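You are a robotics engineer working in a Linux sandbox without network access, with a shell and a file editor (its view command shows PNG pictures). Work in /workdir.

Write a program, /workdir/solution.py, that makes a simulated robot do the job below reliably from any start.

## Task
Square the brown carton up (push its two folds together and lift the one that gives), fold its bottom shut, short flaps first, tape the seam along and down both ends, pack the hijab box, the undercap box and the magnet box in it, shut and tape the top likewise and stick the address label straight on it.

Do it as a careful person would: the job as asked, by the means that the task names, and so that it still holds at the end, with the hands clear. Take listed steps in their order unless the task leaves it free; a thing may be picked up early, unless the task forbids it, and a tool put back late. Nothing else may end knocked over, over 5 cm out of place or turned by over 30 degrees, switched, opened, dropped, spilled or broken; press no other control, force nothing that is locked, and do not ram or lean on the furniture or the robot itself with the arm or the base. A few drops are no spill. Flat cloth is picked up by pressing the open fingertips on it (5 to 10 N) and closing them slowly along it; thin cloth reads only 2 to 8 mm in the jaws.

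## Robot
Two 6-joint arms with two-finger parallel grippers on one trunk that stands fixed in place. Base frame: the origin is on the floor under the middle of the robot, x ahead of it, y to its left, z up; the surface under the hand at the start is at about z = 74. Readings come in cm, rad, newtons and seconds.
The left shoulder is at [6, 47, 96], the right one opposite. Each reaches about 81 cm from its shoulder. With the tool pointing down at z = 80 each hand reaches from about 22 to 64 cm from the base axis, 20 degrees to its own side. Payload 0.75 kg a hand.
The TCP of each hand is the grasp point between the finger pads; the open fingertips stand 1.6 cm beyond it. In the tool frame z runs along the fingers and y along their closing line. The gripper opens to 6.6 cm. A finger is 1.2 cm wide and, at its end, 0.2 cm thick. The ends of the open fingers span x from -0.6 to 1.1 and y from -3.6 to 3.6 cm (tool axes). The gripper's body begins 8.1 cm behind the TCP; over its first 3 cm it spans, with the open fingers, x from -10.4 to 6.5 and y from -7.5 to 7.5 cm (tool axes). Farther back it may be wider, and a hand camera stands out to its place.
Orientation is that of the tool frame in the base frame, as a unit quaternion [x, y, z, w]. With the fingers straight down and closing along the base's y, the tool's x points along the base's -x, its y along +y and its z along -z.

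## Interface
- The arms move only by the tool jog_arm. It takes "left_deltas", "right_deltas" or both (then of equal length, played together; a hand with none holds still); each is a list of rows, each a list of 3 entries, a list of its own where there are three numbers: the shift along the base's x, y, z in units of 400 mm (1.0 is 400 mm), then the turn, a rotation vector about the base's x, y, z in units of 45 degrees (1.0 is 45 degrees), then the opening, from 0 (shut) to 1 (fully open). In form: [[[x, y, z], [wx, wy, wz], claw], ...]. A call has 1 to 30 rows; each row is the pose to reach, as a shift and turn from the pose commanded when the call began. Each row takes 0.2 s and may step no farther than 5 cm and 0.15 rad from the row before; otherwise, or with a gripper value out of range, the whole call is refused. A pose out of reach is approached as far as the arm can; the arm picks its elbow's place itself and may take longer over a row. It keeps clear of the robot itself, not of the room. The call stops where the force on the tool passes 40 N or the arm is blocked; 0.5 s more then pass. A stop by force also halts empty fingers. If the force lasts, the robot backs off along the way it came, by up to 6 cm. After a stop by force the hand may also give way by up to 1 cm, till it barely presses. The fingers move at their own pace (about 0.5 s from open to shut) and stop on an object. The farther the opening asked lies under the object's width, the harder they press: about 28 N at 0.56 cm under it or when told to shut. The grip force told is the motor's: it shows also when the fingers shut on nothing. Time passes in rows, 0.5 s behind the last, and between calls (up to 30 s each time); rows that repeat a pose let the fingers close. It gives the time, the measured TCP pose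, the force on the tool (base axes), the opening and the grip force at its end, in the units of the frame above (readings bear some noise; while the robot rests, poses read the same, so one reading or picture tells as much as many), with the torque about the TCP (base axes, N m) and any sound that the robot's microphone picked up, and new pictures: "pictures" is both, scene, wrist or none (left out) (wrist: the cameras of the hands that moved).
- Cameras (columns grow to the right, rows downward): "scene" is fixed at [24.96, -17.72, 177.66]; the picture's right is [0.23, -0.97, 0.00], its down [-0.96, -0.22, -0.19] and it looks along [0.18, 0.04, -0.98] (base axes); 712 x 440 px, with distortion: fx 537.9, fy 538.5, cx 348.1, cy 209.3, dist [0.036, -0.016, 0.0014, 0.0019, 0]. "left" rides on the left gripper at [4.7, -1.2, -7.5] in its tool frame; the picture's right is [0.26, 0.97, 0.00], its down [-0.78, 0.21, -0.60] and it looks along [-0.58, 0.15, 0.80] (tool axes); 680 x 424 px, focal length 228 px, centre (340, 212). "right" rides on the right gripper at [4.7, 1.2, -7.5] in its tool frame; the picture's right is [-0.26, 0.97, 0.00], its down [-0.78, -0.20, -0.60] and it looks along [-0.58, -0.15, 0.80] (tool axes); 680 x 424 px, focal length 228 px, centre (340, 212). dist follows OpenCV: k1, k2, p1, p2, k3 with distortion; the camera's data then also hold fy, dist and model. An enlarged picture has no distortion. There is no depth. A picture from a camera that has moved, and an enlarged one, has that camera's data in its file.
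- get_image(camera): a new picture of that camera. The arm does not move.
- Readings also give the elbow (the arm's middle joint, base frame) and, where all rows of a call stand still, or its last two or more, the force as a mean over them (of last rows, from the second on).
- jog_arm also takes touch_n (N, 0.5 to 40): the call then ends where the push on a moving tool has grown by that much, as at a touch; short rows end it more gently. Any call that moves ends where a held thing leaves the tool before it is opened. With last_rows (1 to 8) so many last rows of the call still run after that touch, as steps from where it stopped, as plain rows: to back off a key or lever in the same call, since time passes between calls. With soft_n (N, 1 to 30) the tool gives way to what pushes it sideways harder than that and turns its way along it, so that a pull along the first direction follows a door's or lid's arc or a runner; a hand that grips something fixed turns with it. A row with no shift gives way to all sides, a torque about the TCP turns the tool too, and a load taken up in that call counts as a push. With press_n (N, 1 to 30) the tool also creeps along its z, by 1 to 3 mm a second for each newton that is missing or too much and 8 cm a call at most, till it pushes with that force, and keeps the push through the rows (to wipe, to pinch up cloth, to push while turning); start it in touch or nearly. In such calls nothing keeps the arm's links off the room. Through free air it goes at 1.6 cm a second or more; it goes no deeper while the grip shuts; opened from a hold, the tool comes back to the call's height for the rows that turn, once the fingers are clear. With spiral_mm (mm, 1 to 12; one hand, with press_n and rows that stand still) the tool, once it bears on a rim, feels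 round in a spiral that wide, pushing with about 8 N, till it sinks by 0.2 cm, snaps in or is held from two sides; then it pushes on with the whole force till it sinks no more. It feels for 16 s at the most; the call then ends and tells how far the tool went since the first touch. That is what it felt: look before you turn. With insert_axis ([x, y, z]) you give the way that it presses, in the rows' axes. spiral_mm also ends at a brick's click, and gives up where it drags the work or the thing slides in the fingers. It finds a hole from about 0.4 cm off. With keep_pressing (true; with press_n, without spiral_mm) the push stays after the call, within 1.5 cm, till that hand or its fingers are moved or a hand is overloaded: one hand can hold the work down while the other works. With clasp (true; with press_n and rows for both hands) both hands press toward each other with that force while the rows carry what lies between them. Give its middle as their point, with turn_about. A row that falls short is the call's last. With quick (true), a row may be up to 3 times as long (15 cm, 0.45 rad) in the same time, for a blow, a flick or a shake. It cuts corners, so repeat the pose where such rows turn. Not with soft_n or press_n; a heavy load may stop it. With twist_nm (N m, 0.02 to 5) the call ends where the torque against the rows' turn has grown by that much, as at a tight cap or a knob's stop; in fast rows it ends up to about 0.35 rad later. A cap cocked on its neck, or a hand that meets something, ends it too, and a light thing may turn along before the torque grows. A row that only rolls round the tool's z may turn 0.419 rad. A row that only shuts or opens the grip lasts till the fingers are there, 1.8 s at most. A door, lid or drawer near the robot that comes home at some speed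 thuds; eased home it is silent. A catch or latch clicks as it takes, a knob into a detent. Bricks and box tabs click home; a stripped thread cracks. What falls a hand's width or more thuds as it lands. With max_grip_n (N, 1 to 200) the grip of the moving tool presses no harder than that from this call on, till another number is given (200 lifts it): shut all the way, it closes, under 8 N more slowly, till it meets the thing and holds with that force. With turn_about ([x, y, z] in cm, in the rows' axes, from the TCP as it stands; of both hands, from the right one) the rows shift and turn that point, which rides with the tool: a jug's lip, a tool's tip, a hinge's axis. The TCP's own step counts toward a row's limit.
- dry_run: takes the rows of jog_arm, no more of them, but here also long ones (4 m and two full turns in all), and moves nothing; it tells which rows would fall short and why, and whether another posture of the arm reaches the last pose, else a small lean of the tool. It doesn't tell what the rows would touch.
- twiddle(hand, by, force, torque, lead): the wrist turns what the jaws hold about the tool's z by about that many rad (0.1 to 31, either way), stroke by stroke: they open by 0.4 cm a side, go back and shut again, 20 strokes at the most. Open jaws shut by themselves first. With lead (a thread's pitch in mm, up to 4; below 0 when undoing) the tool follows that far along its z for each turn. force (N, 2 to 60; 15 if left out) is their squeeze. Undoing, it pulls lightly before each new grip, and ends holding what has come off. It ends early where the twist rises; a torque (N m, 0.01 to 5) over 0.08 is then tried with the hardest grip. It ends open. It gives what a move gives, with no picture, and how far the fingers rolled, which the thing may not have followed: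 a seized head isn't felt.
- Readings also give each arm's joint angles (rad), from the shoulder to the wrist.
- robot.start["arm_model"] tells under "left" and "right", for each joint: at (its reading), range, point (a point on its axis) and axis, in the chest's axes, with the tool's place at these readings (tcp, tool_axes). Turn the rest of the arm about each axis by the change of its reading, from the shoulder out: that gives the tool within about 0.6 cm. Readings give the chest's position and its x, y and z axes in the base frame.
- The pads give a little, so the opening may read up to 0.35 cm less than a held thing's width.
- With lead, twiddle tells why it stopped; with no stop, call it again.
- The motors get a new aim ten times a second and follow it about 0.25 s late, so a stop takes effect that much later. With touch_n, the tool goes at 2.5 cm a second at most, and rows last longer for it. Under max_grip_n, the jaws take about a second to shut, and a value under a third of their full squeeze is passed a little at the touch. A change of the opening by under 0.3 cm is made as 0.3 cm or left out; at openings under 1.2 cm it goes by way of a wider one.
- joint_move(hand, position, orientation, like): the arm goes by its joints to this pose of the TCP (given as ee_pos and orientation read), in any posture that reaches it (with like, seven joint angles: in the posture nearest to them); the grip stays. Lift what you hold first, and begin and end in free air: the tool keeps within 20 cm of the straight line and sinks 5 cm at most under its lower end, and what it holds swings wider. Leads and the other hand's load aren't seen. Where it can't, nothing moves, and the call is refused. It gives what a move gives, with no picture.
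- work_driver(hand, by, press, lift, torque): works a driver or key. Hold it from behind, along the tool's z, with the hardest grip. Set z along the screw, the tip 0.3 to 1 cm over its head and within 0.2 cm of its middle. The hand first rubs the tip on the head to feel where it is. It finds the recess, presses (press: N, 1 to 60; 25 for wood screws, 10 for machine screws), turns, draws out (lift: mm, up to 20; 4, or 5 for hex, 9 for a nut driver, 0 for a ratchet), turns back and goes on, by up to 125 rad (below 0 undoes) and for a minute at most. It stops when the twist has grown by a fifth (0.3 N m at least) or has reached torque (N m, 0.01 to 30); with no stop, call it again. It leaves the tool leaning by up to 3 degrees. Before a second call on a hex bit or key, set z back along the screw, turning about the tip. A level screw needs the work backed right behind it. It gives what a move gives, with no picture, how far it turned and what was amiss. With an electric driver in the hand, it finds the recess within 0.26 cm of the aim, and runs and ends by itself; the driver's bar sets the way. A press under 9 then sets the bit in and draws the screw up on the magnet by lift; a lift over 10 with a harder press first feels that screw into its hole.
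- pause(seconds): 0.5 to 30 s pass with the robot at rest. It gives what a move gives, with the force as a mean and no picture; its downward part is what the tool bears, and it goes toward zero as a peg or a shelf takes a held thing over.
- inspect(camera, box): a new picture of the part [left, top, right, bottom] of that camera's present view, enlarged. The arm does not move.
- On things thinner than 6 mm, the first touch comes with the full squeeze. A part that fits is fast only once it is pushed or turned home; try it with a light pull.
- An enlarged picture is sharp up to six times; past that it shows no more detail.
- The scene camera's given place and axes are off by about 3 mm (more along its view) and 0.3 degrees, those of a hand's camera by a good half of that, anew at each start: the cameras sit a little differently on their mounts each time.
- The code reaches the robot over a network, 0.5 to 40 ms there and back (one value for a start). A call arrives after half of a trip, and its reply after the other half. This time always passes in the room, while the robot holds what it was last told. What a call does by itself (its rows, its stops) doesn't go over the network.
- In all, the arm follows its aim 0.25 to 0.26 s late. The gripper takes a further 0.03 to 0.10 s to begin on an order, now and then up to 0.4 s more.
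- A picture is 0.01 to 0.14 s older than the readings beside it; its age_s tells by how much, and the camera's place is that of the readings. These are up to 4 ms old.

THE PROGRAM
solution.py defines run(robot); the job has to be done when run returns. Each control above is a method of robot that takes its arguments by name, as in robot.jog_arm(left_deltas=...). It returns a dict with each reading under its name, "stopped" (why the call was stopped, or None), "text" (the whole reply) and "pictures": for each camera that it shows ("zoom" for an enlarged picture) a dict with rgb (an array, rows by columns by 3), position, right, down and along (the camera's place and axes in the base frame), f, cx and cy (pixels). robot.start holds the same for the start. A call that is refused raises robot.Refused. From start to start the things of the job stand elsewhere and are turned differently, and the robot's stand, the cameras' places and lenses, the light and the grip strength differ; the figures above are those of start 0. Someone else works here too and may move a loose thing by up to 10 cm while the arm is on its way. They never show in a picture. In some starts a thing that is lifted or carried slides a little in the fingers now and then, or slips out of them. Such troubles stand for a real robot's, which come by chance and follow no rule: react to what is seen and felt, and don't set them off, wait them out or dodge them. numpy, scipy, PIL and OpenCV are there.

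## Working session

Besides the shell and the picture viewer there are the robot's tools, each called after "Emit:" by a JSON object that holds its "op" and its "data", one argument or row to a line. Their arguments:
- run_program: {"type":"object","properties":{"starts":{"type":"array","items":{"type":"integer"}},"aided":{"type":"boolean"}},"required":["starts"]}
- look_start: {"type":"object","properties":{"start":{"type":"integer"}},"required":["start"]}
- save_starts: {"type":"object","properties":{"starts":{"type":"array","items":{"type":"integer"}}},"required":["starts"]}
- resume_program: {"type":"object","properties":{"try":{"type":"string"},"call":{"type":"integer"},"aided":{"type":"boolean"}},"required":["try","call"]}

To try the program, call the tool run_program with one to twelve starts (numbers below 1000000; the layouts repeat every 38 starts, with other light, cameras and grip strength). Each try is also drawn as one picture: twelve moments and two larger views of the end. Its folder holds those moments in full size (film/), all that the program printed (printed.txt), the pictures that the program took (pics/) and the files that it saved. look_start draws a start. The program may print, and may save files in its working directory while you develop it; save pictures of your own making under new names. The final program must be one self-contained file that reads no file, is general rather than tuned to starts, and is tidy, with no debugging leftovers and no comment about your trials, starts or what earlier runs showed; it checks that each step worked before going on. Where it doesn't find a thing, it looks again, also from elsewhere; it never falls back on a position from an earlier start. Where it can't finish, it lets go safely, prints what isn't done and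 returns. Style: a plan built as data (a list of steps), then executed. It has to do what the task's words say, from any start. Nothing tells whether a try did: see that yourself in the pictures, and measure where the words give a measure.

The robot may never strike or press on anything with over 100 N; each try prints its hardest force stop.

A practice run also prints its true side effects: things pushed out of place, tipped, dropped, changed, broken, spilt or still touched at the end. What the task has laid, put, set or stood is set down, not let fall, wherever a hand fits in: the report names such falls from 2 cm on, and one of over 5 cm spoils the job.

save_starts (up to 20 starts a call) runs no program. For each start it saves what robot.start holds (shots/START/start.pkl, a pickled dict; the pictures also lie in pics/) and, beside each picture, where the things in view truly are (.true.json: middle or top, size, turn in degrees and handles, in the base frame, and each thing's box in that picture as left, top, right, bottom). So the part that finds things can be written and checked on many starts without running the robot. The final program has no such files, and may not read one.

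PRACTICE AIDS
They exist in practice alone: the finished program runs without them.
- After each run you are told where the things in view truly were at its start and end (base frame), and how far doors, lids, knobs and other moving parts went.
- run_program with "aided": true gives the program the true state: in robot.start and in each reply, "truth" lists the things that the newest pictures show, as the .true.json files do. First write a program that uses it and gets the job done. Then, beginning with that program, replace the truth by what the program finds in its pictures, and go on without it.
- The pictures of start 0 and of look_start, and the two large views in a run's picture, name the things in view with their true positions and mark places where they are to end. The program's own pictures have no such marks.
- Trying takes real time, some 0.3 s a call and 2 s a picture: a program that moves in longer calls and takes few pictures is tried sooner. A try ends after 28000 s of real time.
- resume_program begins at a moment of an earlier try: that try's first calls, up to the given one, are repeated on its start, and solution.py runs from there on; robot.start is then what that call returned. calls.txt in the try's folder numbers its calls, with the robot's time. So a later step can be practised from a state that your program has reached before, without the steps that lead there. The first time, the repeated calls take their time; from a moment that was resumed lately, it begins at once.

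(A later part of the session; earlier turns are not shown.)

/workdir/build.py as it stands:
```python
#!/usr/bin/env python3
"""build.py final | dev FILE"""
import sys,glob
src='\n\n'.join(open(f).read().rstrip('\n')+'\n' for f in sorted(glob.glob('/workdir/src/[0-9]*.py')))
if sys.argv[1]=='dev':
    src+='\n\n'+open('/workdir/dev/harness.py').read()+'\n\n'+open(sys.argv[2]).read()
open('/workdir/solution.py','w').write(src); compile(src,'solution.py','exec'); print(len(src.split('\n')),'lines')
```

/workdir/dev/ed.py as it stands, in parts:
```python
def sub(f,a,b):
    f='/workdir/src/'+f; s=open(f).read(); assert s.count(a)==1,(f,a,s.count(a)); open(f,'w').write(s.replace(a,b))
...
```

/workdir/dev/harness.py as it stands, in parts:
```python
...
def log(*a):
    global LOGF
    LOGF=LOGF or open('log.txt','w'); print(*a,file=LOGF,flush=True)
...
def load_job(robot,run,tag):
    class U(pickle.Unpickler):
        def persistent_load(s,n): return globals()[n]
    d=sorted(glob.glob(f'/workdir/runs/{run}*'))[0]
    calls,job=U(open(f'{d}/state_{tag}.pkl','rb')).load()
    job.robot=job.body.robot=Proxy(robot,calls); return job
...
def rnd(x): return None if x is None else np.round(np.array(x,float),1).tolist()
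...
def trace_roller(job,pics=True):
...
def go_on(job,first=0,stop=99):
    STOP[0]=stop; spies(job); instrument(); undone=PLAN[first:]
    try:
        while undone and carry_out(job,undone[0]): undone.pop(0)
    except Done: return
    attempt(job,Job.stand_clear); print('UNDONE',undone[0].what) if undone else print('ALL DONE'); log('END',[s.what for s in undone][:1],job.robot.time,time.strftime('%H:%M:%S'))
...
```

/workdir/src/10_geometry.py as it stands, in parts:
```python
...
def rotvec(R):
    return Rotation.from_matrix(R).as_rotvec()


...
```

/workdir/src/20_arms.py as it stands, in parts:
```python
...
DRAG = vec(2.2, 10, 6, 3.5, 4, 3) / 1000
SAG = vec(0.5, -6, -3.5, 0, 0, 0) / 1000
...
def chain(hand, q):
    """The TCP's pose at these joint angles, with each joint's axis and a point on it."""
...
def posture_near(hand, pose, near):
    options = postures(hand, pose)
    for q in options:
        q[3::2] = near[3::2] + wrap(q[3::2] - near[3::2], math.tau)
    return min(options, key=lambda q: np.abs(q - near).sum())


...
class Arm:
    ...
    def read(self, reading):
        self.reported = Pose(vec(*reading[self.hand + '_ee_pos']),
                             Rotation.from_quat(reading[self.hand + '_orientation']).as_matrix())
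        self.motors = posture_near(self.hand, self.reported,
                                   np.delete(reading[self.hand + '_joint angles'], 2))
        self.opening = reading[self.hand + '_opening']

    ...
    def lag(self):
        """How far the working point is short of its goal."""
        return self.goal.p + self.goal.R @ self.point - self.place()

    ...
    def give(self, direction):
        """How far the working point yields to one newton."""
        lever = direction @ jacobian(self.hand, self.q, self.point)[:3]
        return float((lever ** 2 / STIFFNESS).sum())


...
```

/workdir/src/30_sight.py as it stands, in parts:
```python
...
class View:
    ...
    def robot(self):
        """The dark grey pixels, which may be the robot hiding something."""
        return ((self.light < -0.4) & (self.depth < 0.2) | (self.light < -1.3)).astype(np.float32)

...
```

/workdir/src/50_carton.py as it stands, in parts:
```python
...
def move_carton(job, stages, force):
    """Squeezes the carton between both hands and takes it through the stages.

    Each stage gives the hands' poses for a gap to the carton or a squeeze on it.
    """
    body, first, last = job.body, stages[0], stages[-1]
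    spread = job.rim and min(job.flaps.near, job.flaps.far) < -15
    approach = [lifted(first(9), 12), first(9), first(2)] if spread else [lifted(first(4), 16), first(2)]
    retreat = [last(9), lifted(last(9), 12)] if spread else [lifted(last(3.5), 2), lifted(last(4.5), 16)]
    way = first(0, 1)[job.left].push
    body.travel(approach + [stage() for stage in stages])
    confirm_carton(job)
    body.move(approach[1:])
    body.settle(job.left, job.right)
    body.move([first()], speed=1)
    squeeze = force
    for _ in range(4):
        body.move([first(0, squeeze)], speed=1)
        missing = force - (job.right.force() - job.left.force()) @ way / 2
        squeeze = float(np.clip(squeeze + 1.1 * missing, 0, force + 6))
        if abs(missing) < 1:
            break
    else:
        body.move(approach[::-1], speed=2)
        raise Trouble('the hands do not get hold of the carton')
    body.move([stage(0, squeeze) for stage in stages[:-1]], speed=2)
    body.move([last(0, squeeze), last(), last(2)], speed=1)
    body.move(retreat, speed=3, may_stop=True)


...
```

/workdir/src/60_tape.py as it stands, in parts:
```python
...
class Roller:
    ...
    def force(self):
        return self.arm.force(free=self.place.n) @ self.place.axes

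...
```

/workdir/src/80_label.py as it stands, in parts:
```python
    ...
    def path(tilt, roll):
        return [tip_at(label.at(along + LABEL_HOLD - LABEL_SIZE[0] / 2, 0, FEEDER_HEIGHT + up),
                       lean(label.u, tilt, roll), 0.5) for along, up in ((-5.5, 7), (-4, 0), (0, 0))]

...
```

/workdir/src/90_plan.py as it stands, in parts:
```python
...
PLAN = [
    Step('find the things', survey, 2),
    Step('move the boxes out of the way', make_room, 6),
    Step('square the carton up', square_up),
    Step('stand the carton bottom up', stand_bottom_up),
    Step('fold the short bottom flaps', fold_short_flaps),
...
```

```bash
cd /workdir; cat dev/harness.py; cat src/40_job.py
```

```text
import pickle,time,json,sys,traceback,os,glob
np.set_printoptions(precision=2, suppress=True, linewidth=160)
LOGF=None
def log(*a):
    global LOGF
    LOGF=LOGF or open('log.txt','w'); print(*a,file=LOGF,flush=True)
class Proxy:
    def __init__(s,robot,calls=0): s._r=robot; s.start=robot.start; s.Refused=robot.Refused; s.calls=calls; s.truth={}; s.time=robot.start.get('time',0); s._note(robot.start)
    def _note(s,r):
        if r.get('truth'):
            s.newest=r['truth']
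            for t in r['truth']: s.truth[t['name']]=dict(t,call=s.calls)
        s.time=r.get('time',s.time)
    def __getattr__(s,name):
        f=getattr(s._r,name)
        def call(**k):
            s.calls+=1; r=f(**k); s._note(r)
            x=' | '.join(l for l in r['text'].split('\n') if l and not l.startswith(('time','left_','right_','chest','left joints allow','right joints allow','stop')))
            if k.get('max_grip_n') and 'right_deltas' in k: log('   grip',r['right_gripper_force'],r['right_opening'])
            if name in('jog_arm','joint_move','pause') and (r.get('stopped') or x): log(f'   !! call {s.calls}',r.get('stopped') or '',x[:200])
            return r
        return call
def pack_state(o):
    return o
def save_job(job,tag):
    r=job.robot; job.robot=job.body.robot=None; wm=job.body.__dict__.pop('move',None)
    mod=sys.modules.get(Job.__module__)
    try:
        import io
        class P(pickle.Pickler):
            def persistent_id(s,o):
                if isinstance(o,type) and globals().get(o.__name__) is o and o.__module__==Job.__module__: return o.__name__
                if callable(o) and getattr(o,'__name__',None) and globals().get(o.__name__) is o and getattr(o,'__module__',None)==Job.__module__: return o.__name__
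        with open(f'state_{tag}.pkl','wb') as f: P(f).dump((r.calls,job))
    finally:
        job.robot=job.body.robot=r
        if wm: job.body.move=wm
    log(f'== saved {tag} call {r.calls} t={r.time:.0f}')
def load_job(robot,run,tag):
    class U(pickle.Unpickler):
        def persistent_load(s,n): return globals()[n]
    d=sorted(glob.glob(f'/workdir/runs/{run}*'))[0]
    calls,job=U(open(f'{d}/state_{tag}.pkl','rb')).load()
    job.robot=job.body.robot=Proxy(robot,calls); return job
def tr(job,name):
    return job.robot.truth.get(name)

def truth_carton(job):
    o={t['name'][13:] or 'front wall':t for t in job.robot.newest if t['name'].startswith('brown') and 'centre' in t}
    ang={''.join(w[0] for w in k.split()):round(t['now']) for k,t in o.items() if 'now' in t}
    P=None; f=o.get('front wall')
    if f and f['centre'][2]<75: P=Place(*f['centre'][:2],f['yaw'])
    elif f and job.carton:
        yaw=job.carton.yaw+wrap(f['yaw']-job.carton.yaw,180); c=vec(*f['centre']); n=heading(yaw+90)
        P=Place(*(c+n*7.55*np.sign((job.carton.at()-c)@n))[:2],yaw)
    return P,ang,f and (f['centre'][2],f['tilt'])
def spy(name,show):
    f=globals()[name]
    def g(*a,**k):
        t=time.time(); r=f(*a,**k); log('  ',name,show(r,*a),f'{time.time()-t:.1f}s'); return r
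    g.__name__=name; globals()[name]=g
JOB=[None]
def rnd(x): return None if x is None else np.round(np.array(x,float),1).tolist()
def keep(kind,view,**k):
    job=JOB[0]; os.makedirs('views',exist_ok=True)
    pickle.dump(dict(kind=kind,rgb=view.rgb,eye=view.eye,axes=view.axes,focal=view.focal,centre=view.centre,lens=view.lens,balance=view.balance,truth=job.robot.newest,**k),open(f'views/{job.robot.calls:04d}_{kind}.pkl','wb'))
def spies(job):
    JOB[0]=job
    def tc(): P,a,z=truth_carton(job); return f'TRUE {rnd(P)} {a} {z}'
    def flat(r,view,*a): return f'{rnd(r)} TRUE {rnd(truth_carton(job)[0])}'
    def lying(r,view,guess,reach,angles): keep('lying',view,guess=tuple(guess),reach=reach,angles=list(angles),true=rnd(truth_carton(job)[0])); return f'{r and (rnd(r[0]),r[1])} {tc()}'
    def standing(r,view,rim,guess,flaps,reach): keep('standing',view,rim=rim,guess=tuple(guess),flaps=tuple(flaps),reach=reach,true=rnd(truth_carton(job)[0])); return f'{r and (rnd(r[0]),tuple(r[1]))} {tc()}'
    spy('fit_flat_carton',flat); spy('fit_lying_carton',lying); spy('fit_standing_carton',standing)
def steps(job,*fs):
    for f in fs:
        name=getattr(f,'__name__',None) or f.func.__name__
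        log('>>',name,f'call {job.robot.calls} t={job.robot.time:.0f}')
        try: f(job)
        except Exception as e:
            log(traceback.format_exc()[-700:]); print('FAILED',name,repr(e)); save_job(job,'fail'); return False
        save_job(job,f'{job.robot.calls}')
    return True
def watch(job,fn):
    m=job.body.move
    def move(*a,**k):
        r=m(*a,**k); fn(); return r
    job.body.move=move
def wrist_zoom(job,arm,point,px=60):
    v=job.wrist_view(arm); c=v.project(point); b=np.r_[c-(px*1.6,px),c+(px*1.6,px)]; b=np.clip(b,0,np.r_[v.size,v.size])
    job.robot.inspect(camera=arm.hand,box=b.round().astype(int).tolist())
class Done(Exception): pass

def walls(job):
    return {''.join(w[0] for w in (t['name'][13:] or 'f w').split()):(rnd(t['centre']),round(t.get('yaw',0)),round(t.get('tilt',0)),round(t.get('now',0))) for t in job.robot.newest if t['name'].startswith('brown') and 'centre' in t and ('wall' in t['name'] or t['name']=='brown carton')}
def chop(job,fn,n=3):
    m=job.body.move
    def move(w,**k):
        r=True
        for i in range(0,len(w),n):
            r=m(w[i:i+n],**k); fn()
            if not r: break
        return r
    job.body.move=move
def nosweep(job):
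    s=job.body._sweep
    def sweep_(*a):
        m=job.body.__dict__.pop('move',None); s(*a)
        if m: job.body.move=m
    job.body._sweep=sweep_
def roller_true(job,place,top):
    t=next((t for t in job.robot.newest if t['name']=='red tape gun'),None)
    if not t or not t.get('handles'): return None
    c=vec(*t['centre']); d=unit(c-vec(*t['handles'][0])); n=place.n; w=unit(-n+d*(d@n)); a=turn(w,-10.9)@d; l=np.cross(w,a)
    return rnd(place.local(c+14.2*a-5*l)-top*Z),round(math.degrees(math.asin(a@place.u))),round(math.degrees(math.asin(a@n)))
def trace_roller(job,pics=True):
    g=Roller.go
    def go(s,tilt,point,push=ZERO):
        r=g(s,tilt,point,push); t=''
        if pics:
            job.robot.get_image(camera='scene'); P,ang,_=truth_carton(job); P=P or s.place
            t=f"TRUE {roller_true(job,P,s.top)}"
        log('   go',job.robot.calls,rnd(point),tilt,round(norm(push),1),'at',rnd(s.at()),'lead',rnd(s.lead),'pt',rnd(s.arm.point-(GUN_ROLLER-GUN_HOLD.p)@GUN_HOLD.R),'F',rnd(s.force()),'pry',round(s.twist),t,job.body.heard)
        return r
    Roller.go=go
    si=Roller.sight
    def sight(s): p=s.at(); si(s); log('   sight was',rnd(p),'now',rnd(s.at()),'TRUE',roller_true(s.job,truth_carton(s.job)[0] or s.place,s.top))
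    Roller.sight=sight
def eye_at(job,arm,eye,target,px=None):
    best=max((best_posture(arm.hand,[p])[1],i,p) for i,top in enumerate((Z,X,-X,Y,-Y,-Z+0.01*X)) for p in [camera_pose(arm.hand,eye,target,top)._replace(grip=1)] if job.room.clearance(outer_points(p))>1.5 and outer_points(p)[:,2].min()>TABLE+1.5)
    log('eye',best[:2]); job.body.reach(arm,best[2]); job.body.go(arm,Pose())
    if px: wrist_zoom(job,arm,target,px)
    else: job.wrist_view(arm)
def show_tape(job):
    top=job.rim+.2; P=job.carton
    job.stand_clear(); job.zoom(P.at(0,0,top),10)
    for arm,s in((job.left,-1),(job.right,1)):
        if not len(arm.extent): eye_at(job,arm,P.at(s*24,0,top+8),P.at(s*11.3,0,top-2),90)
    job.stand_clear()

def truth_box(job,box):
    t=next((t for t in job.robot.newest if t['name']==box.name),None)
    return t and (rnd(t['centre']),t['yaw'],t.get('tilt'))
def instrument():
    global attempt, carry_out
    att,co=attempt,carry_out
    def attempt(job,action):
        def logged(job):
            try: action(job)
            except Exception as e:
                log(f'XX call {job.robot.calls}',repr(e),' < '.join(f'{f.name}:{f.lineno}' for f in traceback.extract_tb(e.__traceback__)[:0:-1][:5])); raise
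        return att(job,logged)
    def carry_out(job,step):
        i=[k for k,s in enumerate(PLAN) if s is step][0]; save_job(job,f's{i}'); log('>>',i,step.what,f'call {job.robot.calls} t={job.robot.time:.0f}',time.strftime('%H:%M:%S'))
        if i>=STOP[0]: raise Done
        return co(job,step)
    spy('look_closely',lambda r,job,box,place:f'{box.name} {rnd(r)} exp {rnd(place)} TRUE {truth_box(job,box)}')
    spy('hold_now',lambda r,job,box,hold:f'slid {rnd(r.p-hold.p)} {rnd(np.degrees(rotvec(r.R@hold.R.T)))} open {job.left.opening}')
    def gun_true(r,job,*a):
        t=next((t for t in job.robot.newest if t['name']=='red tape gun'),None)
        if not t or not t.get('handles'): return f'{r} no truth'
        p=job.right.pose; pl=GUN_HOLD; c,h=(pl.R@((vec(*q)-p.p)@p.R)+pl.p for q in (t['centre'],t['handles'][0])); d=c-h
        return f'{r} TRUE droop {round(math.degrees(math.atan2(d[2],d[0])))} centre {rnd(c)} handle {rnd(h)}'
    spy('gun_sits_well',gun_true)
STOP=[99]
def go_on(job,first=0,stop=99):
    STOP[0]=stop; spies(job); instrument(); undone=PLAN[first:]
    try:
        while undone and carry_out(job,undone[0]): undone.pop(0)
    except Done: return
    attempt(job,Job.stand_clear); print('UNDONE',undone[0].what) if undone else print('ALL DONE'); log('END',[s.what for s in undone][:1],job.robot.time,time.strftime('%H:%M:%S'))
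def gun_in_hand(job,pic=False):
    job.robot.get_image(camera='scene'); t=next((t for t in job.robot.newest if t['name']=='red tape gun'),None)
    if pic or not t: job.robot.get_image(camera='right'); t=t or next((t for t in job.robot.newest if t['name']=='red tape gun'),None)
    p=job.right.pose
    if not t or not t.get('handles'): log('   gun not seen',job.right.opening); return
    c=(vec(*t['centre'])-p.p)@p.R; h=(vec(*t['handles'][0])-p.p)@p.R; d=c-h
    log('   gun',job.robot.calls,'centre',rnd(c),'handle',rnd(h),'droop',round(math.degrees(math.atan2(d[2],abs(d[0])))),'open',job.right.opening,'tilt',t['tilt'])
# --------------------------------------------------------------------------------------------
# Looking around
# --------------------------------------------------------------------------------------------

WORK_AREA = grid((30, 62), (-58, 32), TABLE + 3, 4).reshape(-1, 3)


def shadow(hand, pose, eye, points):
    """The share of the points that an arm at this pose hides from the eye."""
    _, _, joints = chain(hand, postures(hand, pose)[0])
    parts = [(a + (b - a) * share, 5.5) for a, b in ((joints[1], joints[2]), (joints[2], joints[3]))
             for share in (0.25, 0.5, 0.75, 1)]
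    parts += [(pose.p - back * pose.R[:, 2], radius) for back, radius in ((2, 5), (10, 10))]
    rays = (points - eye) / np.linalg.norm(points - eye, axis=1, keepdims=True)
    return np.any([np.linalg.norm(np.cross(rays, centre - eye), axis=1) < radius
                   for centre, radius in parts], axis=0).mean()


def rest_pose(hand, eye, points):
    """A high pose near the shoulder from which the arm hides the least of the points."""
    def pose(swing):
        way = heading(MIRROR[hand] * swing)
        return tip_at(SHOULDER[hand] + 25 * way + 9 * Z, lean(way, 0))

    return pose(min((25, 10, -10, -35, -60, -85, 55, 85), key=lambda swing:
                    shadow(hand, pose(swing), eye, points) + abs(swing - 25) / 5000))


def camera_pose(hand, eye, target, top):
    """The pose that puts a hand's camera at eye, looking at target, its fingers toward top."""
    side = MIRROR[hand]
    right, along = unit((-0.26 * side, 0.97, 0)), unit((-0.58, -0.15 * side, 0.8))
    sight = unit(target - eye)
    across = unit(np.cross(top, sight))
    R = (np.column_stack([across, np.cross(sight, across), sight])
         @ np.array([right, np.cross(along, right), along]))
    R = matrix(rotvec(R))
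    return Pose(eye - R @ (4.7, 1.2 * side, -7.5), R)


def fingertip_offset(view, pose):
    """How far the tip of the shut fingers is seen from where the readings put it, or None."""
    tip, (x, _, z) = pose.p + TIP * pose.R[:, 2], pose.R.T
    sight = unit(tip - view.eye)
    ahead = unit(z - (z @ sight) * sight)
    aside = np.cross(sight, ahead)
    patch = grid((-4.5, 3), (-3.5, 3.5), 0, 0.05)
    grey = np.maximum(view.robot(), view.likeness(GREY))
    grey = view.sample(grey, tip + patch[..., :1] * ahead + patch[..., 1:2] * aside) > 0.5
    labels, _ = ndimage.label(ndimage.binary_opening(grey, np.ones((5, 5))))
    finger = patch[np.isin(labels, labels[0][labels[0] > 0])]
    if not len(finger) or finger[:, 0].max() > 2.5:
        return None
    end = finger[:, 0].max()
    last = finger[finger[:, 0] > end - 1.0]
    if np.ptp(last[:, 1]) > 2.6:
        return None
    return (end + 0.3 - 0.6 * abs(x @ ahead)) * ahead + last[:, 1].mean() * aside


class Job:
    """The robot, and what it knows about the things on the table."""

    def __init__(self, robot):
        self.robot, self.room = robot, Room()
        self.body = Body(robot, self.room)
        self.left, self.right = self.body.arms
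        self.camera_error = (ZERO, ZERO)
        self.scene = View(robot.start['pictures']['scene'])
        self.carton = self.gun = self.label = self.rim = self.flaps = None
        self.squaring = self.standing = self.flipping = self.held = self.gun_hold = self.gun_home = None
        self.boxes = {}

    def look(self):
        self.scene = View(self.robot.get_image(camera='scene')['pictures']['scene'], *self.camera_error)
        return self.scene

    def zoom(self, point, radius):
        """An enlarged scene picture round a point."""
        size = self.scene.size
        half = np.minimum(radius * self.scene.scale(point) * size / size[1], size / 2)
        middle = np.clip(self.scene.project(point), half, size - half)
        box = np.r_[middle - half, middle + half].round().astype(int).tolist()
        picture = self.robot.inspect(camera='scene', box=box)['pictures']['zoom']
        return View(picture, *self.camera_error, self.scene.balance)

    def wrist_view(self, arm):
        picture = self.robot.get_image(camera=arm.hand)['pictures'][arm.hand]
        twist, eye = arm.pose.R @ arm.reported.R.T, vec(*picture['position'])
        return View(picture, arm.pose.p + twist @ (eye - arm.reported.p) - eye, rotvec(twist))

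    def seen_hold(self, arm, hold, faces, colour, reach, swing):
        """The TCP's pose in the axes of a held thing that may have slid between the fingers, or None."""
        upended = turn(X, 90)
        view = self.wrist_view(arm).seen_from(arm.pose.p, arm.pose.R @ hold.R.T @ upended)
        slid, score = Edges(view, colour).fit([(face - hold.p) @ upended for face in faces],
                                              Place(0, 0, 0), reach, swing)
        back = upended @ slid.axes.T @ upended.T
        return Pose(hold.p + upended @ slid.local(TABLE * Z), back @ hold.R) if score > 0.25 else None

    def stand_clear(self, points=WORK_AREA, arms=None):
        """Takes the arms out of the scene camera's sight of the points."""
        rests = {arm: rest_pose(arm.hand, self.scene.eye, points) for arm in arms or self.body.arms}
        rests = {arm: pose for arm, pose in rests.items() if norm(pose.p - arm.goal.p) > 0.5}
        if rests:
            self.body.travel([rests])

    def views(self, point, radius, wide=False):
        """Ever new views of a part of the table: from the scene camera, then from a hand."""
        self.stand_clear(point + grid((-radius, radius), (-radius, radius), 0, 3).reshape(-1, 3))
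        if not wide:
            yield self.zoom(point, 1.2 * radius)
        yield self.look()
        arm = self.left if point[1] > -3 else self.right
        for swing in (0, 50, -50):
            way = heading(bearing(point - SHOULDER[arm.hand]) + swing)
            poses = [camera_pose(arm.hand, point - back * way + 27 * Z, point + 6 * way, Z)
                     for back in (6, 12, 18, 24)]
            poses = [pose._replace(grip=1) for pose in poses
                     if best_posture(arm.hand, [pose])[1] > 0
                     and self.room.clearance(outer_points(pose._replace(grip=1))) > 3]
            if poses and not len(arm.extent):
                self.body.reach(arm, poses[0])
                self.body.go(arm, Pose())
                yield self.wrist_view(arm)

    def find(self, name, finder, point, radius, wide=False):
        for view in self.views(point, radius, wide):
            found = finder(view)
            if found:
                return found
        raise Trouble(f'the {name} is not to be seen')


class Calibration:
    """A Kalman filter for the offsets of the arms' joints and the error of the scene camera."""

    JOINTS = {'left': slice(0, 6), 'right': slice(6, 12)}
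    SHIFT, TWIST = slice(12, 15), slice(15, 18)

    def __init__(self):
        self.state = np.zeros(18)
        joints = np.radians([2, 1.5, 2, 4.5, 3, 2])
        self.spread = np.diag(np.r_[joints, joints, [0.35] * 3, [0.005] * 3] ** 2)
        # With the fingers straight down, the readings place the tool well.
        for hand, out in itertools.product(self.JOINTS, (25, 50)):
            q = postures(hand, Pose(SHOULDER[hand] + vec(out, 0, -18), lean(X, 0)))[0]
            rows = np.zeros((3, 18))
            rows[:, self.JOINTS[hand]] = jacobian(hand, q)[:3]
            self.update(rows / 0.35, np.zeros(3))

    def rows(self, hand, q, eye):
        """How the fingertip's place in the picture depends on the state, in units of its noise."""
        pose = chain(hand, q)[0]
        sight = pose.p + TIP * pose.R[:, 2] - eye
        rows = np.zeros((3, 18))
        rows[:, self.JOINTS[hand]] = jacobian(hand, q, TIP * Z)[:3]
        rows[:, self.SHIFT], rows[:, self.TWIST] = -np.eye(3), np.cross(sight, np.eye(3)).T
        return (np.eye(3) - np.outer(unit(sight), unit(sight))) @ rows / 0.15

    def surprise(self, rows):
        return rows @ self.spread @ rows.T + np.eye(len(rows))

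    def update(self, rows, error):
        """Takes in a measurement, unless it is too far from what was expected."""
        weight = np.linalg.inv(self.surprise(rows))
        if error @ weight @ error > 25:
            return False
        gain = self.spread @ rows.T @ weight
        self.state, self.spread = self.state + gain @ error, self.spread - gain @ rows @ self.spread
        return True


def showing_poses(job, arm):
    """Poses that show the shut fingers to the scene camera against plain wood."""
    scene, wood, options = job.scene, job.scene.likeness(WOOD), []
    around = grid((-3, 3), (-3, 3), 0, 0.4).reshape(-1, 3)
    for x, y, up, swing, tilt in itertools.product((34, 41, 48), range(-35, 26, 6), (15, 25),
                                                   (-55, -25, 0, 25, 55), (45, 68)):
        tip = vec(x, y, TABLE + up)
        pose = tip_at(tip, lean(heading(bearing(tip - SHOULDER[arm.hand]) + swing), tilt), 0)
        q = postures(arm.hand, pose)[0]
        if (slack(arm.hand, pose) > 5 and abs(unit(tip - scene.eye) @ pose.R[:, 2]) < 0.5
                and q[WRIST_BEND] > 0.3 and best_posture(arm.hand, [pose])[1] > 0.1
                and outer_points(pose)[:, 0].max() < 56
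                and scene.sample(wood, tip + around).min() > 0.5):
            options.append((pose, q))
    return options


def calibrate(job):
    """Shows the fingertips to the scene camera to learn how far the readings are off."""
    calibration = Calibration()
    for arm in job.body.arms:
        job.stand_clear()
        options, sightings = showing_poses(job, arm), 0
        for _ in range(min(9, len(options))):
            gains = [np.linalg.det(calibration.surprise(calibration.rows(arm.hand, q, job.scene.eye)))
                     for _, q in options]
            pose, _ = options.pop(int(np.argmax(gains)))
            job.body.reach(arm, pose)
            job.body.go(arm, Pose())
            view = job.zoom(pose.p, 8)
            offset = fingertip_offset(view, arm.pose)
            if offset is not None:
                sightings += calibration.update(calibration.rows(arm.hand, arm.joints, view.eye),
                                                offset / 0.15)
            for each in job.body.arms:
                each.offsets = calibration.state[calibration.JOINTS[each.hand]]
            job.camera_error = calibration.state[calibration.SHIFT], calibration.state[calibration.TWIST]
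            if sightings == 5:
                break
        if sightings < 2:
            raise Trouble(f'the scene camera does not show the {arm.hand} fingertips')


def find_flat_carton(job):
    guess = job.carton or Place(43, -16, -100)
    job.carton = job.find('flat carton', lambda view: fit_flat_carton(view, guess, 18, 50),
                          vec(43, -20, TABLE), 22, wide=True)
    job.room.blocks['carton'] = Block(job.carton.shifted(WIDTH / 2), LENGTH + WIDTH, 2 * TUBE, 1.3)


def note_box(job, box, place):
    job.boxes[box] = place
    job.room.blocks[box.name] = Block(place, *box.size)


def find_box(job, box):
    if box in job.boxes:
        point, radius = job.boxes[box].at(), 16
    else:
        point, radius = vec(45, 15, TABLE), 22
    note_box(job, box, job.find(box.name, lambda view: spot_box(view, box), point, radius, wide=True))


def find_boxes(job):
    for box in job.boxes:
        find_box(job, box)


def find_gun(job):
    guess = job.gun or Place(50, -50, 5)
    job.gun = job.find('tape gun', lambda view: fit_gun(view, guess, 16, 32) or spot_gun(view),
                       guess.at(), 18, wide=True)
    note_gun(job)


def note_gun(job):
    job.room.blocks['gun'] = Block(job.gun.shifted(6.5, -0.5), 19, 12.5, 5.8)
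    job.room.blocks['gun handle'] = Block(job.gun.shifted(-8.8, -1.8), 13.5, 3.2, 4.2)


def find_label(job):
    point = job.label.at() if job.label else vec(60, 18, TABLE)
    job.label = job.find('address label', spot_label, point + FEEDER_HEIGHT * Z, 16, wide=True)
    job.room.blocks['feeder'] = Block(job.label.shifted(2.6), 12, 12, FEEDER_HEIGHT)
    job.room.blocks['label'] = Block(job.label, *LABEL_SIZE, FEEDER_HEIGHT)


def chart_table(job):
    """Finds the table's near edge, and what else stands on it."""
    job.stand_clear()
    view, room = job.look(), job.room
    room.blocks = {name: block for name, block in room.blocks.items() if name not in Room.UNSEEN}
    cells = room.cells()
    wood = view.sample(view.likeness(WOOD), cells) > 0.5
    lanes = wood[:, (cells[0, :, 1] > -50) & (cells[0, :, 1] < 25)]
    step = ndimage.correlate1d(lanes.mean(axis=1), [-1, -1, -1, 1, 1, 1])[:50]
    room.edge = float(cells[np.argmax(step), 0, 0])
    known = np.any([hidden(block.place.local(cells), block.place.local(view.eye),
                           cuboid((block.length + 2.5, block.width + 2.5, block.height + 0.5)))
                    for block in room.blocks.values()], axis=0)
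    seen = (view.sample(view.robot(), cells, outside=1.0) < 0.3) & (cells[..., 0] > room.edge + 1)
    bare = view.sample(view.likeness(BARE_TABLE), cells) > 0.5
    clutter = ndimage.binary_closing(~bare, iterations=2) & seen & ~known
    clutter = ndimage.binary_opening(ndimage.binary_fill_holes(clutter), np.ones((3, 3)))
    clutter &= (cells[..., 1] > job.gun.y - 4) | (cells[..., 0] > job.gun.x + 20)
    free = ndimage.binary_closing(bare | known, iterations=1) & (cells[..., 0] > room.edge) & ~clutter
    sheets = ndimage.binary_closing(view.sample(view.likeness(WHITE), cells) > 0.5, iterations=3)
    room.chart(clutter, ndimage.binary_opening(sheets & clutter, iterations=6), free)


def survey(job):
    job.stand_clear()
    job.look()
    calibrate(job)
    find_flat_carton(job)
    find_gun(job)
    find_label(job)
    for box in BOXES:
        find_box(job, box)
    chart_table(job)
    job.squaring = squaring_place(job)
```

```bash
cd /workdir/dev; python - <<'E'
from ed import *
sub('50_carton',"""        squeeze = float(np.clip(squeeze + 1.1 * missing, 0, force + 6))
""","""        log('   squeeze', round(squeeze, 1), 'missing', round(missing, 1), 'F', rnd(job.left.force()), rnd(job.right.force()), 'lag', rnd([job.left.lag() @ way, -job.right.lag() @ way]), 'give', round(job.left.give(way), 2), round(job.right.give(way), 2))
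        squeeze = float(np.clip(squeeze + 1.1 * missing, 0, force + 6))
""")
E
cat ed.py; cat > r6.py <<'E'
import os
def run(robot):
    run_,idx=open('/workdir/dev/which.txt').read().split(); idx=int(idx)
    job=load_job(robot,run_,f's{idx}'); trace_roller(job,True)
    PLAN[idx]=PLAN[idx]._replace(tries=1); go_on(job,idx,idx+1)
E
cd ..; python build.py dev dev/r6.py; echo 139_start5 3 > dev/which.txt
```

```text
def sub(f,a,b):
    f='/workdir/src/'+f; s=open(f).read(); assert s.count(a)==1,(f,a,s.count(a)); open(f,'w').write(s.replace(a,b))
def cut(f,a,b,new):
    f='/workdir/src/'+f; s=open(f).read(); i=s.index(a); j=s.index(b,i) if b else len(s); open(f,'w').write(s[:i]+new+s[j:])
2866 linesTraceback (most recent call last):
  File "<stdin>", line 2, in <module>
  File "/workdir/dev/ed.py", line 2, in sub
    f='/workdir/src/'+f; s=open(f).read(); assert s.count(a)==1,(f,a,s.count(a)); open(f,'w').write(s.replace(a,b))
                           ~~~~^^^
FileNotFoundError: [Errno 2] No such file or directory: '/workdir/src/50_carton'
```

Emit:
{"op": "resume_program", "data": {
  "try": "139_start5",
  "call": 224,
  "aided": true
}}

```text
start 5: the program ran to its end; ended at 453 s after 18 calls; force stops 0; side effects: none; picture: runs/140_start5/film.png
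truly, at the start (base frame, cm): hijab box middle [34.0, 11.6, 75.9], turned -94.0 degrees; brown carton inside top [51.8, -10.2, 81.8], turned -141.0 degrees; undercap box middle [34.0, 25.9, 75.7], turned -97.0 degrees; magnet box middle [54.8, 19.0, 75.3], turned 121.0 degrees; address label middle [66.2, 14.8, 81.5], turned -83.0 degrees; brown carton back wall middle [43.1, -23.1, 75.1], turned to 178.0 degrees (shut 90.0, open 0.0); brown carton back bottom flap middle [37.4, -16.2, 75.1], turned to 0.0 degrees (shut 90.0, open 0.0); brown carton right bottom flap middle [35.0, -18.7, 74.4], turned to -0.0 degrees (shut 90.0, open 0.0); brown carton back top flap middle [48.7, -30.0, 75.1], turned to 0.0 degrees (shut 90.0, open 0.0); brown carton front bottom flap middle [49.0, -6.7, 74.2], turned to 0.0 degrees (shut 90.0, open 0.0); rung bracket middle [37.5, 35.5, 76.1], turned -94.0 degrees; brown carton left wall middle [57.4, -11.4, 74.8], turned to 2.0 degrees (shut 90.0, open 0.0); brown carton left bottom flap middle [52.0, -4.8, 74.8], turned to 0.0 degrees (shut 90.0, open 0.0); rung bracket middle [43.3, 35.5, 76.1], turned -90.0 degrees; brown carton front top flap middle [60.3, -20.5, 74.2], turned to 0.0 degrees (shut 90.0, open 0.0); brown carton left top flap middle [62.8, -18.0, 74.8], turned to 0.0 degrees (shut 90.0, open 0.0)
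truly, at the end (base frame, cm): hijab box middle [56.2, 29.2, 75.9], turned 163.0 degrees; brown carton inside top [36.4, -8.2, 81.8], turned -89.0 degrees; undercap box middle [34.0, 25.9, 75.7], turned -97.0 degrees; magnet box middle [54.8, 19.0, 75.3], turned 121.0 degrees; address label middle [66.2, 14.8, 81.5], turned -83.0 degrees; rung bracket middle [37.5, 35.5, 76.1], turned -94.0 degrees; rung bracket middle [43.3, 35.5, 76.1], turned -90.0 degrees; rung bracket middle [49.1, 35.5, 76.1], turned -86.0 degrees; rung middle [51.5, 40.7, 75.9], turned 0.0 degrees; rung middle [51.5, 45.5, 75.9], turned 0.0 degrees; brown carton right bottom flap middle [32.7, -20.4, 81.8], turned to -0.0 degrees (shut 90.0, open 0.0); rung bracket middle [54.9, 35.5, 76.1], turned -94.0 degrees; rung rest middle [51.5, 45.5, 75.0], turned -90.0 degrees; rung middle [51.5, 50.3, 75.9], turned 0.0 degrees; brown carton right wall middle [41.2, -20.2, 81.8], turned to 82.7 degrees (shut 90.0, open 0.0); brown carton left bottom flap middle [32.2, 2.0, 81.8], turned to 0.0 degrees (shut 90.0, open 0.0)
truly, parts that move: brown carton back wall turns from 90 (shut) to 0 (open) degrees: 178 at the start, 45 to 178 on the way, 97.3 at the end; brown carton back bottom flap turns from 90 (shut) to 0 (open) degrees: 0 at the start, 0 to 0 on the way, 0 at the end; brown carton right bottom flap turns from 90 (shut) to 0 (open) degrees: -0 at the start, -0 to -0 on the way, -0 at the end; brown carton back top flap turns from 90 (shut) to 0 (open) degrees: 0 at the start, 0 to 0 on the way, 0 at the end; brown carton front bottom flap turns from 90 (shut) to 0 (open) degrees: 0 at the start, 0 to 0.1 on the way, 0.1 at the end; brown carton left wall turns from 90 (shut) to 0 (open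) degrees: 2 at the start, 2 to 135 on the way, 82.7 at the end; brown carton left bottom flap turns from 90 (shut) to 0 (open) degrees: 0 at the start, 0 to 0 on the way, 0 at the end; brown carton front top flap turns from 90 (shut) to 0 (open) degrees: 0 at the start, 0 to 0.6 on the way, 0.6 at the end
Trying to stand the carton bottom up: the hands do not get hold of the carton.
UNDONE stand the carton bottom up
```

```bash
cd /workdir/dev; cat > ed.py <<'E'
def _f(f): return '/workdir/src/'+(f if f.endswith('.py') else f+'.py')
def sub(f,a,b):
    f=_f(f); s=open(f).read(); assert s.count(a)==1,(f,a,s.count(a)); open(f,'w').write(s.replace(a,b))
def cut(f,a,b,new):
    f=_f(f); s=open(f).read(); i=s.index(a); j=s.index(b,i) if b else len(s); open(f,'w').write(s[:i]+new+s[j:])
E
python - <<'E'
from ed import *
sub('50_carton',"""        squeeze = float(np.clip(squeeze + 1.1 * missing, 0, force + 6))
""","""        log('   squeeze', round(squeeze, 1), 'missing', round(missing, 1), 'F', rnd(job.left.force()), rnd(job.right.force()), 'lag', rnd([job.left.lag() @ way, -job.right.lag() @ way]), 'give', round(job.left.give(way), 2), round(job.right.give(way), 2))
        squeeze = float(np.clip(squeeze + 1.1 * missing, 0, force + 6))
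""")
E
cd ..; python build.py dev dev/r6.py; echo 139_start5 3 > dev/which.txt
```

```text
2867 lines
```

Emit:
{"op": "resume_program", "data": {
  "try": "139_start5",
  "call": 224,
  "aided": true
}}

```text
start 5: the program ran to its end; ended at 453 s after 18 calls; force stops 0; side effects: none; picture: runs/141_start5/film.png
truly, at the start (base frame, cm): hijab box middle [34.0, 11.6, 75.9], turned -94.0 degrees; brown carton inside top [51.8, -10.2, 81.8], turned -141.0 degrees; undercap box middle [34.0, 25.9, 75.7], turned -97.0 degrees; magnet box middle [54.8, 19.0, 75.3], turned 121.0 degrees; address label middle [66.2, 14.8, 81.5], turned -83.0 degrees; brown carton back wall middle [43.1, -23.1, 75.1], turned to 178.0 degrees (shut 90.0, open 0.0); brown carton back bottom flap middle [37.4, -16.2, 75.1], turned to 0.0 degrees (shut 90.0, open 0.0); brown carton right bottom flap middle [35.0, -18.7, 74.4], turned to -0.0 degrees (shut 90.0, open 0.0); brown carton back top flap middle [48.7, -30.0, 75.1], turned to 0.0 degrees (shut 90.0, open 0.0); brown carton front bottom flap middle [49.0, -6.7, 74.2], turned to 0.0 degrees (shut 90.0, open 0.0); rung bracket middle [37.5, 35.5, 76.1], turned -94.0 degrees; brown carton left wall middle [57.4, -11.4, 74.8], turned to 2.0 degrees (shut 90.0, open 0.0); brown carton left bottom flap middle [52.0, -4.8, 74.8], turned to 0.0 degrees (shut 90.0, open 0.0); rung bracket middle [43.3, 35.5, 76.1], turned -90.0 degrees; brown carton front top flap middle [60.3, -20.5, 74.2], turned to 0.0 degrees (shut 90.0, open 0.0); brown carton left top flap middle [62.8, -18.0, 74.8], turned to 0.0 degrees (shut 90.0, open 0.0)
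truly, at the end (base frame, cm): hijab box middle [56.2, 29.2, 75.9], turned 163.0 degrees; undercap box middle [34.0, 25.9, 75.7], turned -97.0 degrees; magnet box middle [54.8, 19.0, 75.3], turned 121.0 degrees; address label middle [66.2, 14.8, 81.5], turned -83.0 degrees; rung bracket middle [37.5, 35.5, 76.1], turned -94.0 degrees; rung bracket middle [43.3, 35.5, 76.1], turned -90.0 degrees; rung bracket middle [49.1, 35.5, 76.1], turned -86.0 degrees; rung middle [51.5, 40.7, 75.9], turned 0.0 degrees; rung middle [51.5, 45.5, 75.9], turned 0.0 degrees; brown carton right bottom flap middle [32.5, -20.3, 81.8], turned to -0.0 degrees (shut 90.0, open 0.0); rung bracket middle [54.9, 35.5, 76.1], turned -94.0 degrees; rung rest middle [51.5, 45.5, 75.0], turned -90.0 degrees; rung middle [51.5, 50.3, 75.9], turned 0.0 degrees; brown carton right wall middle [41.0, -20.2, 81.8], turned to 82.9 degrees (shut 90.0, open 0.0); brown carton left bottom flap middle [32.2, 2.1, 81.8], turned to 0.0 degrees (shut 90.0, open 0.0); red tape gun middle [57.9, -43.0, 76.9], turned 6.0 degrees
truly, parts that move: brown carton back wall turns from 90 (shut) to 0 (open) degrees: 178 at the start, 87.4 to 178 on the way, 97.1 at the end; brown carton back bottom flap turns from 90 (shut) to 0 (open) degrees: 0 at the start, 0 to 0 on the way, 0 at the end; brown carton right bottom flap turns from 90 (shut) to 0 (open) degrees: -0 at the start, -0 to -0 on the way, -0 at the end; brown carton back top flap turns from 90 (shut) to 0 (open) degrees: 0 at the start, 0 to 0 on the way, 0 at the end; brown carton front bottom flap turns from 90 (shut) to 0 (open) degrees: 0 at the start, 0 to 0.1 on the way, 0.1 at the end; brown carton left wall turns from 90 (shut) to 0 (open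) degrees: 2 at the start, 2 to 92.6 on the way, 82.9 at the end; brown carton left bottom flap turns from 90 (shut) to 0 (open) degrees: 0 at the start, 0 to 0 on the way, 0 at the end; brown carton front top flap turns from 90 (shut) to 0 (open) degrees: 0 at the start, 0 to 0 on the way, 0 at the end
Trying to stand the carton bottom up: the hands do not get hold of the carton.
UNDONE stand the carton bottom up
```

```bash
cd /workdir; cut -c1-220 runs/141*/log.txt; echo 139_start3 16 > dev/which.txt
```

```text
== saved s3 call 224 t=419
>> 3 stand the carton bottom up call 224 t=419 09:08:02
   fit_lying_carton ([40.9, -9.3, -88.9], 90) TRUE None {'rbf': 0, 'rw': 93, 'bbf': 0, 'bw': 87, 'rtf': 0} None 3.4s
   confirm [-0.0, 0.5, 0.0] 0 0.59 0.6
   squeeze 5 missing -6.2 F [0.8, 4.1, -1.0] [-4.0, -18.4, -7.8] lag [0.3, 0.2] give 0.19 0.19
   squeeze 0.0 missing -1.8 F [0.7, -0.3, -0.7] [-4.3, -14.1, -7.7] lag [0.2, 0.2] give 0.19 0.19
   squeeze 0.0 missing -2.0 F [0.5, 0.1, -0.6] [-4.3, -14.1, -7.7] lag [0.2, 0.2] give 0.19 0.19
   squeeze 0.0 missing -1.9 F [0.6, -0.2, -0.8] [-4.3, -14.0, -7.8] lag [0.2, 0.2] give 0.19 0.19
XX call 237 Trouble('the hands do not get hold of the carton') move_carton:1640 < carry_carton:1648 < stand_bottom_up:1666
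END ['stand the carton bottom up'] 452.7 09:08:22
```

Emit:
{"op": "resume_program", "data": {
  "try": "139_start3",
  "call": 481,
  "aided": true
}}

```text
start 3: the program ran to its end; ended at 940 s after 14 calls; force stops 0; side effects: none; picture: runs/142_start3/film.png
truly, at the start (base frame, cm): brown carton middle [44.0, -15.5, 74.2], turned -90.0 degrees; hijab box middle [32.8, 5.4, 75.9], turned -3.0 degrees; brown carton inside top [39.5, -15.5, 81.8], turned -90.0 degrees; undercap box middle [52.5, 1.5, 75.7], turned -29.0 degrees; magnet box middle [30.3, 22.7, 75.3], turned 153.0 degrees; address label middle [56.0, 14.0, 81.5], turned -90.0 degrees; brown carton left bottom flap middle [35.5, -12.0, 74.8], turned to 0.0 degrees (shut 90.0, open 0.0); brown carton front bottom flap middle [35.1, -15.5, 74.2], turned to 0.0 degrees (shut 90.0, open 0.0); brown carton left wall middle [44.0, -12.0, 74.8], turned to 2.0 degrees (shut 90.0, open 0.0); brown carton back bottom flap middle [35.1, -30.5, 75.1], turned to 0.0 degrees (shut 90.0, open 0.0); rung bracket middle [32.5, 30.5, 76.1], turned -94.0 degrees; rung bracket middle [38.3, 30.5, 76.1], turned -90.0 degrees; brown carton back wall middle [44.0, -30.5, 75.1], turned to 178.0 degrees (shut 90.0, open 0.0); rung bracket middle [44.1, 30.5, 76.1], turned -86.0 degrees; label feeder middle [58.6, 14.0, 77.7], turned -90.0 degrees; brown carton left top flap middle [52.5, -12.0, 74.8], turned to 0.0 degrees (shut 90.0, open 0.0)
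truly, at the end (base frame, cm): brown carton middle [41.2, 0.1, 79.2], turned -47.0 degrees; hijab box middle [36.1, -4.7, 76.2], turned 43.0 degrees; brown carton inside top [35.7, -5.1, 74.8], turned -47.0 degrees; undercap box middle [36.2, -5.1, 79.8], turned -139.0 degrees; magnet box middle [35.9, -4.7, 82.8], turned 42.0 degrees; address label middle [56.0, 14.0, 81.5], turned -90.0 degrees; rung bracket middle [32.5, 30.5, 76.1], turned -94.0 degrees; rung bracket middle [38.3, 30.5, 76.1], turned -90.0 degrees; rung bracket middle [44.1, 30.5, 76.1], turned -86.0 degrees; rung middle [46.5, 35.7, 75.9], turned 0.0 degrees; rung middle [46.5, 40.5, 75.9], turned 0.0 degrees; rung middle [46.5, 45.3, 75.9], turned 0.0 degrees; red tape gun middle [47.8, -57.0, 76.9], turned 14.0 degrees; rung rest middle [46.5, 40.5, 75.0], turned -90.0 degrees; rung bracket middle [49.9, 30.5, 76.1], turned -94.0 degrees; rung bracket middle [55.7, 30.5, 76.1], turned -90.0 degrees
truly, parts that move: brown carton left bottom flap turns from 90 (shut) to 0 (open) degrees: 0 at the start, 0 to 151.7 on the way, 89.7 at the end; brown carton front bottom flap turns from 90 (shut) to 0 (open) degrees: 0 at the start, -1.5 to 90.5 on the way, 90 at the end; brown carton left wall turns from 90 (shut) to 0 (open) degrees: 2 at the start, 2 to 135.1 on the way, 87.8 at the end; brown carton back bottom flap turns from 90 (shut) to 0 (open) degrees: 0 at the start, -1.5 to 90.5 on the way, 90 at the end; brown carton back wall turns from 90 (shut) to 0 (open) degrees: 178 at the start, 45 to 178 on the way, 92.2 at the end; brown carton left top flap turns from 90 (shut) to 0 (open) degrees: 0 at the start, 0 to 150.1 on the way, 90.4 at the end; brown carton back top flap turns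 from 90 (shut) to 0 (open) degrees: 0 at the start, -76.5 to 90.1 on the way, 52.9 at the end; brown carton front top flap turns from 90 (shut) to 0 (open) degrees: 0 at the start, -73.7 to 90.1 on the way, 52.8 at the end
Trying to tape the top: the hands do not get hold of the carton.
UNDONE tape the top
```

```bash
cd /workdir; cut -c1-220 runs/142*/log.txt
```

```text
== saved s16 call 481 t=917
>> 16 tape the top call 481 t=917 09:15:39
   fit_standing_carton ([35.7, -5.4, -46.8], (50, 90, 50, 90, 0)) TRUE [35.8, -5.2, -47.0] {'btf': 53, 'rtf': 92, 'bw': 92} (79.2, 90) 2.6s
   confirm [0.2, 0.1, 0.0] 0 0.55 0.56
   squeeze 4 missing -6.8 F [-7.5, 14.5, 1.4] [-0.8, -6.2, 4.9] lag [0.1, 0.2] give 0.17 0.28
   squeeze 0.0 missing -3.0 F [-6.6, 9.9, -1.1] [-2.2, -3.6, 5.3] lag [0.2, 0.4] give 0.17 0.28
   squeeze 0.0 missing -3.0 F [-6.7, 9.9, -1.2] [-2.1, -3.5, 5.3] lag [0.1, 0.4] give 0.17 0.28
   squeeze 0.0 missing -3.1 F [-6.7, 9.9, -1.2] [-2.3, -3.7, 5.6] lag [0.1, 0.4] give 0.17 0.28
XX call 492 Trouble('the hands do not get hold of the carton') move_carton:1640 < shift_carton:1681 < tape_seam:2134
END ['tape the top'] 940.4 09:15:55
```

```bash
cd /workdir; cat dev/load.py; cat > dev/t69.py <<'E'
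import sys; sys.path.insert(0,'/workdir/dev')
from load import *
class R: start={}; Refused=Exception
for run in sys.argv[1:]:
    print(run)
    for i in range(1,20):
        try: job=load_job(R,run,f's{i}')
        except Exception as e: continue
        out=[]
        for a in job.body.arms:
            t=a.told; q=posture_near(a.hand,t,a.motors)-SAG-DRAG*a.drag; e=chain(a.hand,q)[0]
            out.append(f'{np.round(a.reported.p-e.p,1)} {np.round(np.degrees(rotvec(a.reported.R@e.R.T)),1)}')
        print(i,job.robot.calls,*out)
E
python dev/t69.py 139_start3 139_start5 139_start7 139_start8
```

```text
import glob,pickle,json,sys
import numpy as np
np.set_printoptions(precision=2, suppress=True, linewidth=160)
for _f in sorted(glob.glob('/workdir/src/[0-9]*.py')): exec(compile(open(_f).read(),_f,'exec'))
from PIL import Image
sys.path.insert(0,'/workdir/dev')
from layouts import get,things
def start(s): return pickle.load(open(f'/workdir/shots/{s}/start.pkl','rb'))
def pic(f):
    c=json.load(open(f[:-4]+'.json')); c['rgb']=np.array(Image.open(f).convert('RGB')); return c
def draw(im,view,faces,place,col=(0,255,255),k=1):
    p,_=outline(faces,place.local(view.eye),300)
    for u,v in view.project(place.world(p))*k:
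        if 0<=u<im.shape[1]-1 and 0<=v<im.shape[0]-1: im[int(v+.5),int(u+.5)]=col
def sheet(ims,cols,size=None,f='/workdir/v/a.png'):
    size=size or ims[0].shape[1::-1]; ims=[cv2.resize(i if i.ndim==3 else np.dstack([i]*3),size,interpolation=cv2.INTER_AREA) for i in ims]
    ims+=[0*ims[0]]*(-len(ims)%cols); Image.fromarray(np.vstack([np.hstack(ims[i:i+cols]) for i in range(0,len(ims),cols)])).save(f)
def log(*a): print(*a)
def tucked():
    o={}
    for d in sorted(glob.glob('/workdir/runs/06[79]*')+glob.glob('/workdir/runs/070*')):
        o[int(d.split('start')[1])]=sorted(glob.glob(d+'/pics/*scene.png'))[1]
    return o
def ortho(v,pts): return np.dstack([v.sample(v.rgb[...,k].astype(np.float32),pts) for k in range(3)]).astype(np.uint8)[::-1,::-1]
139_start3
139_start5
139_start7
139_start8
```

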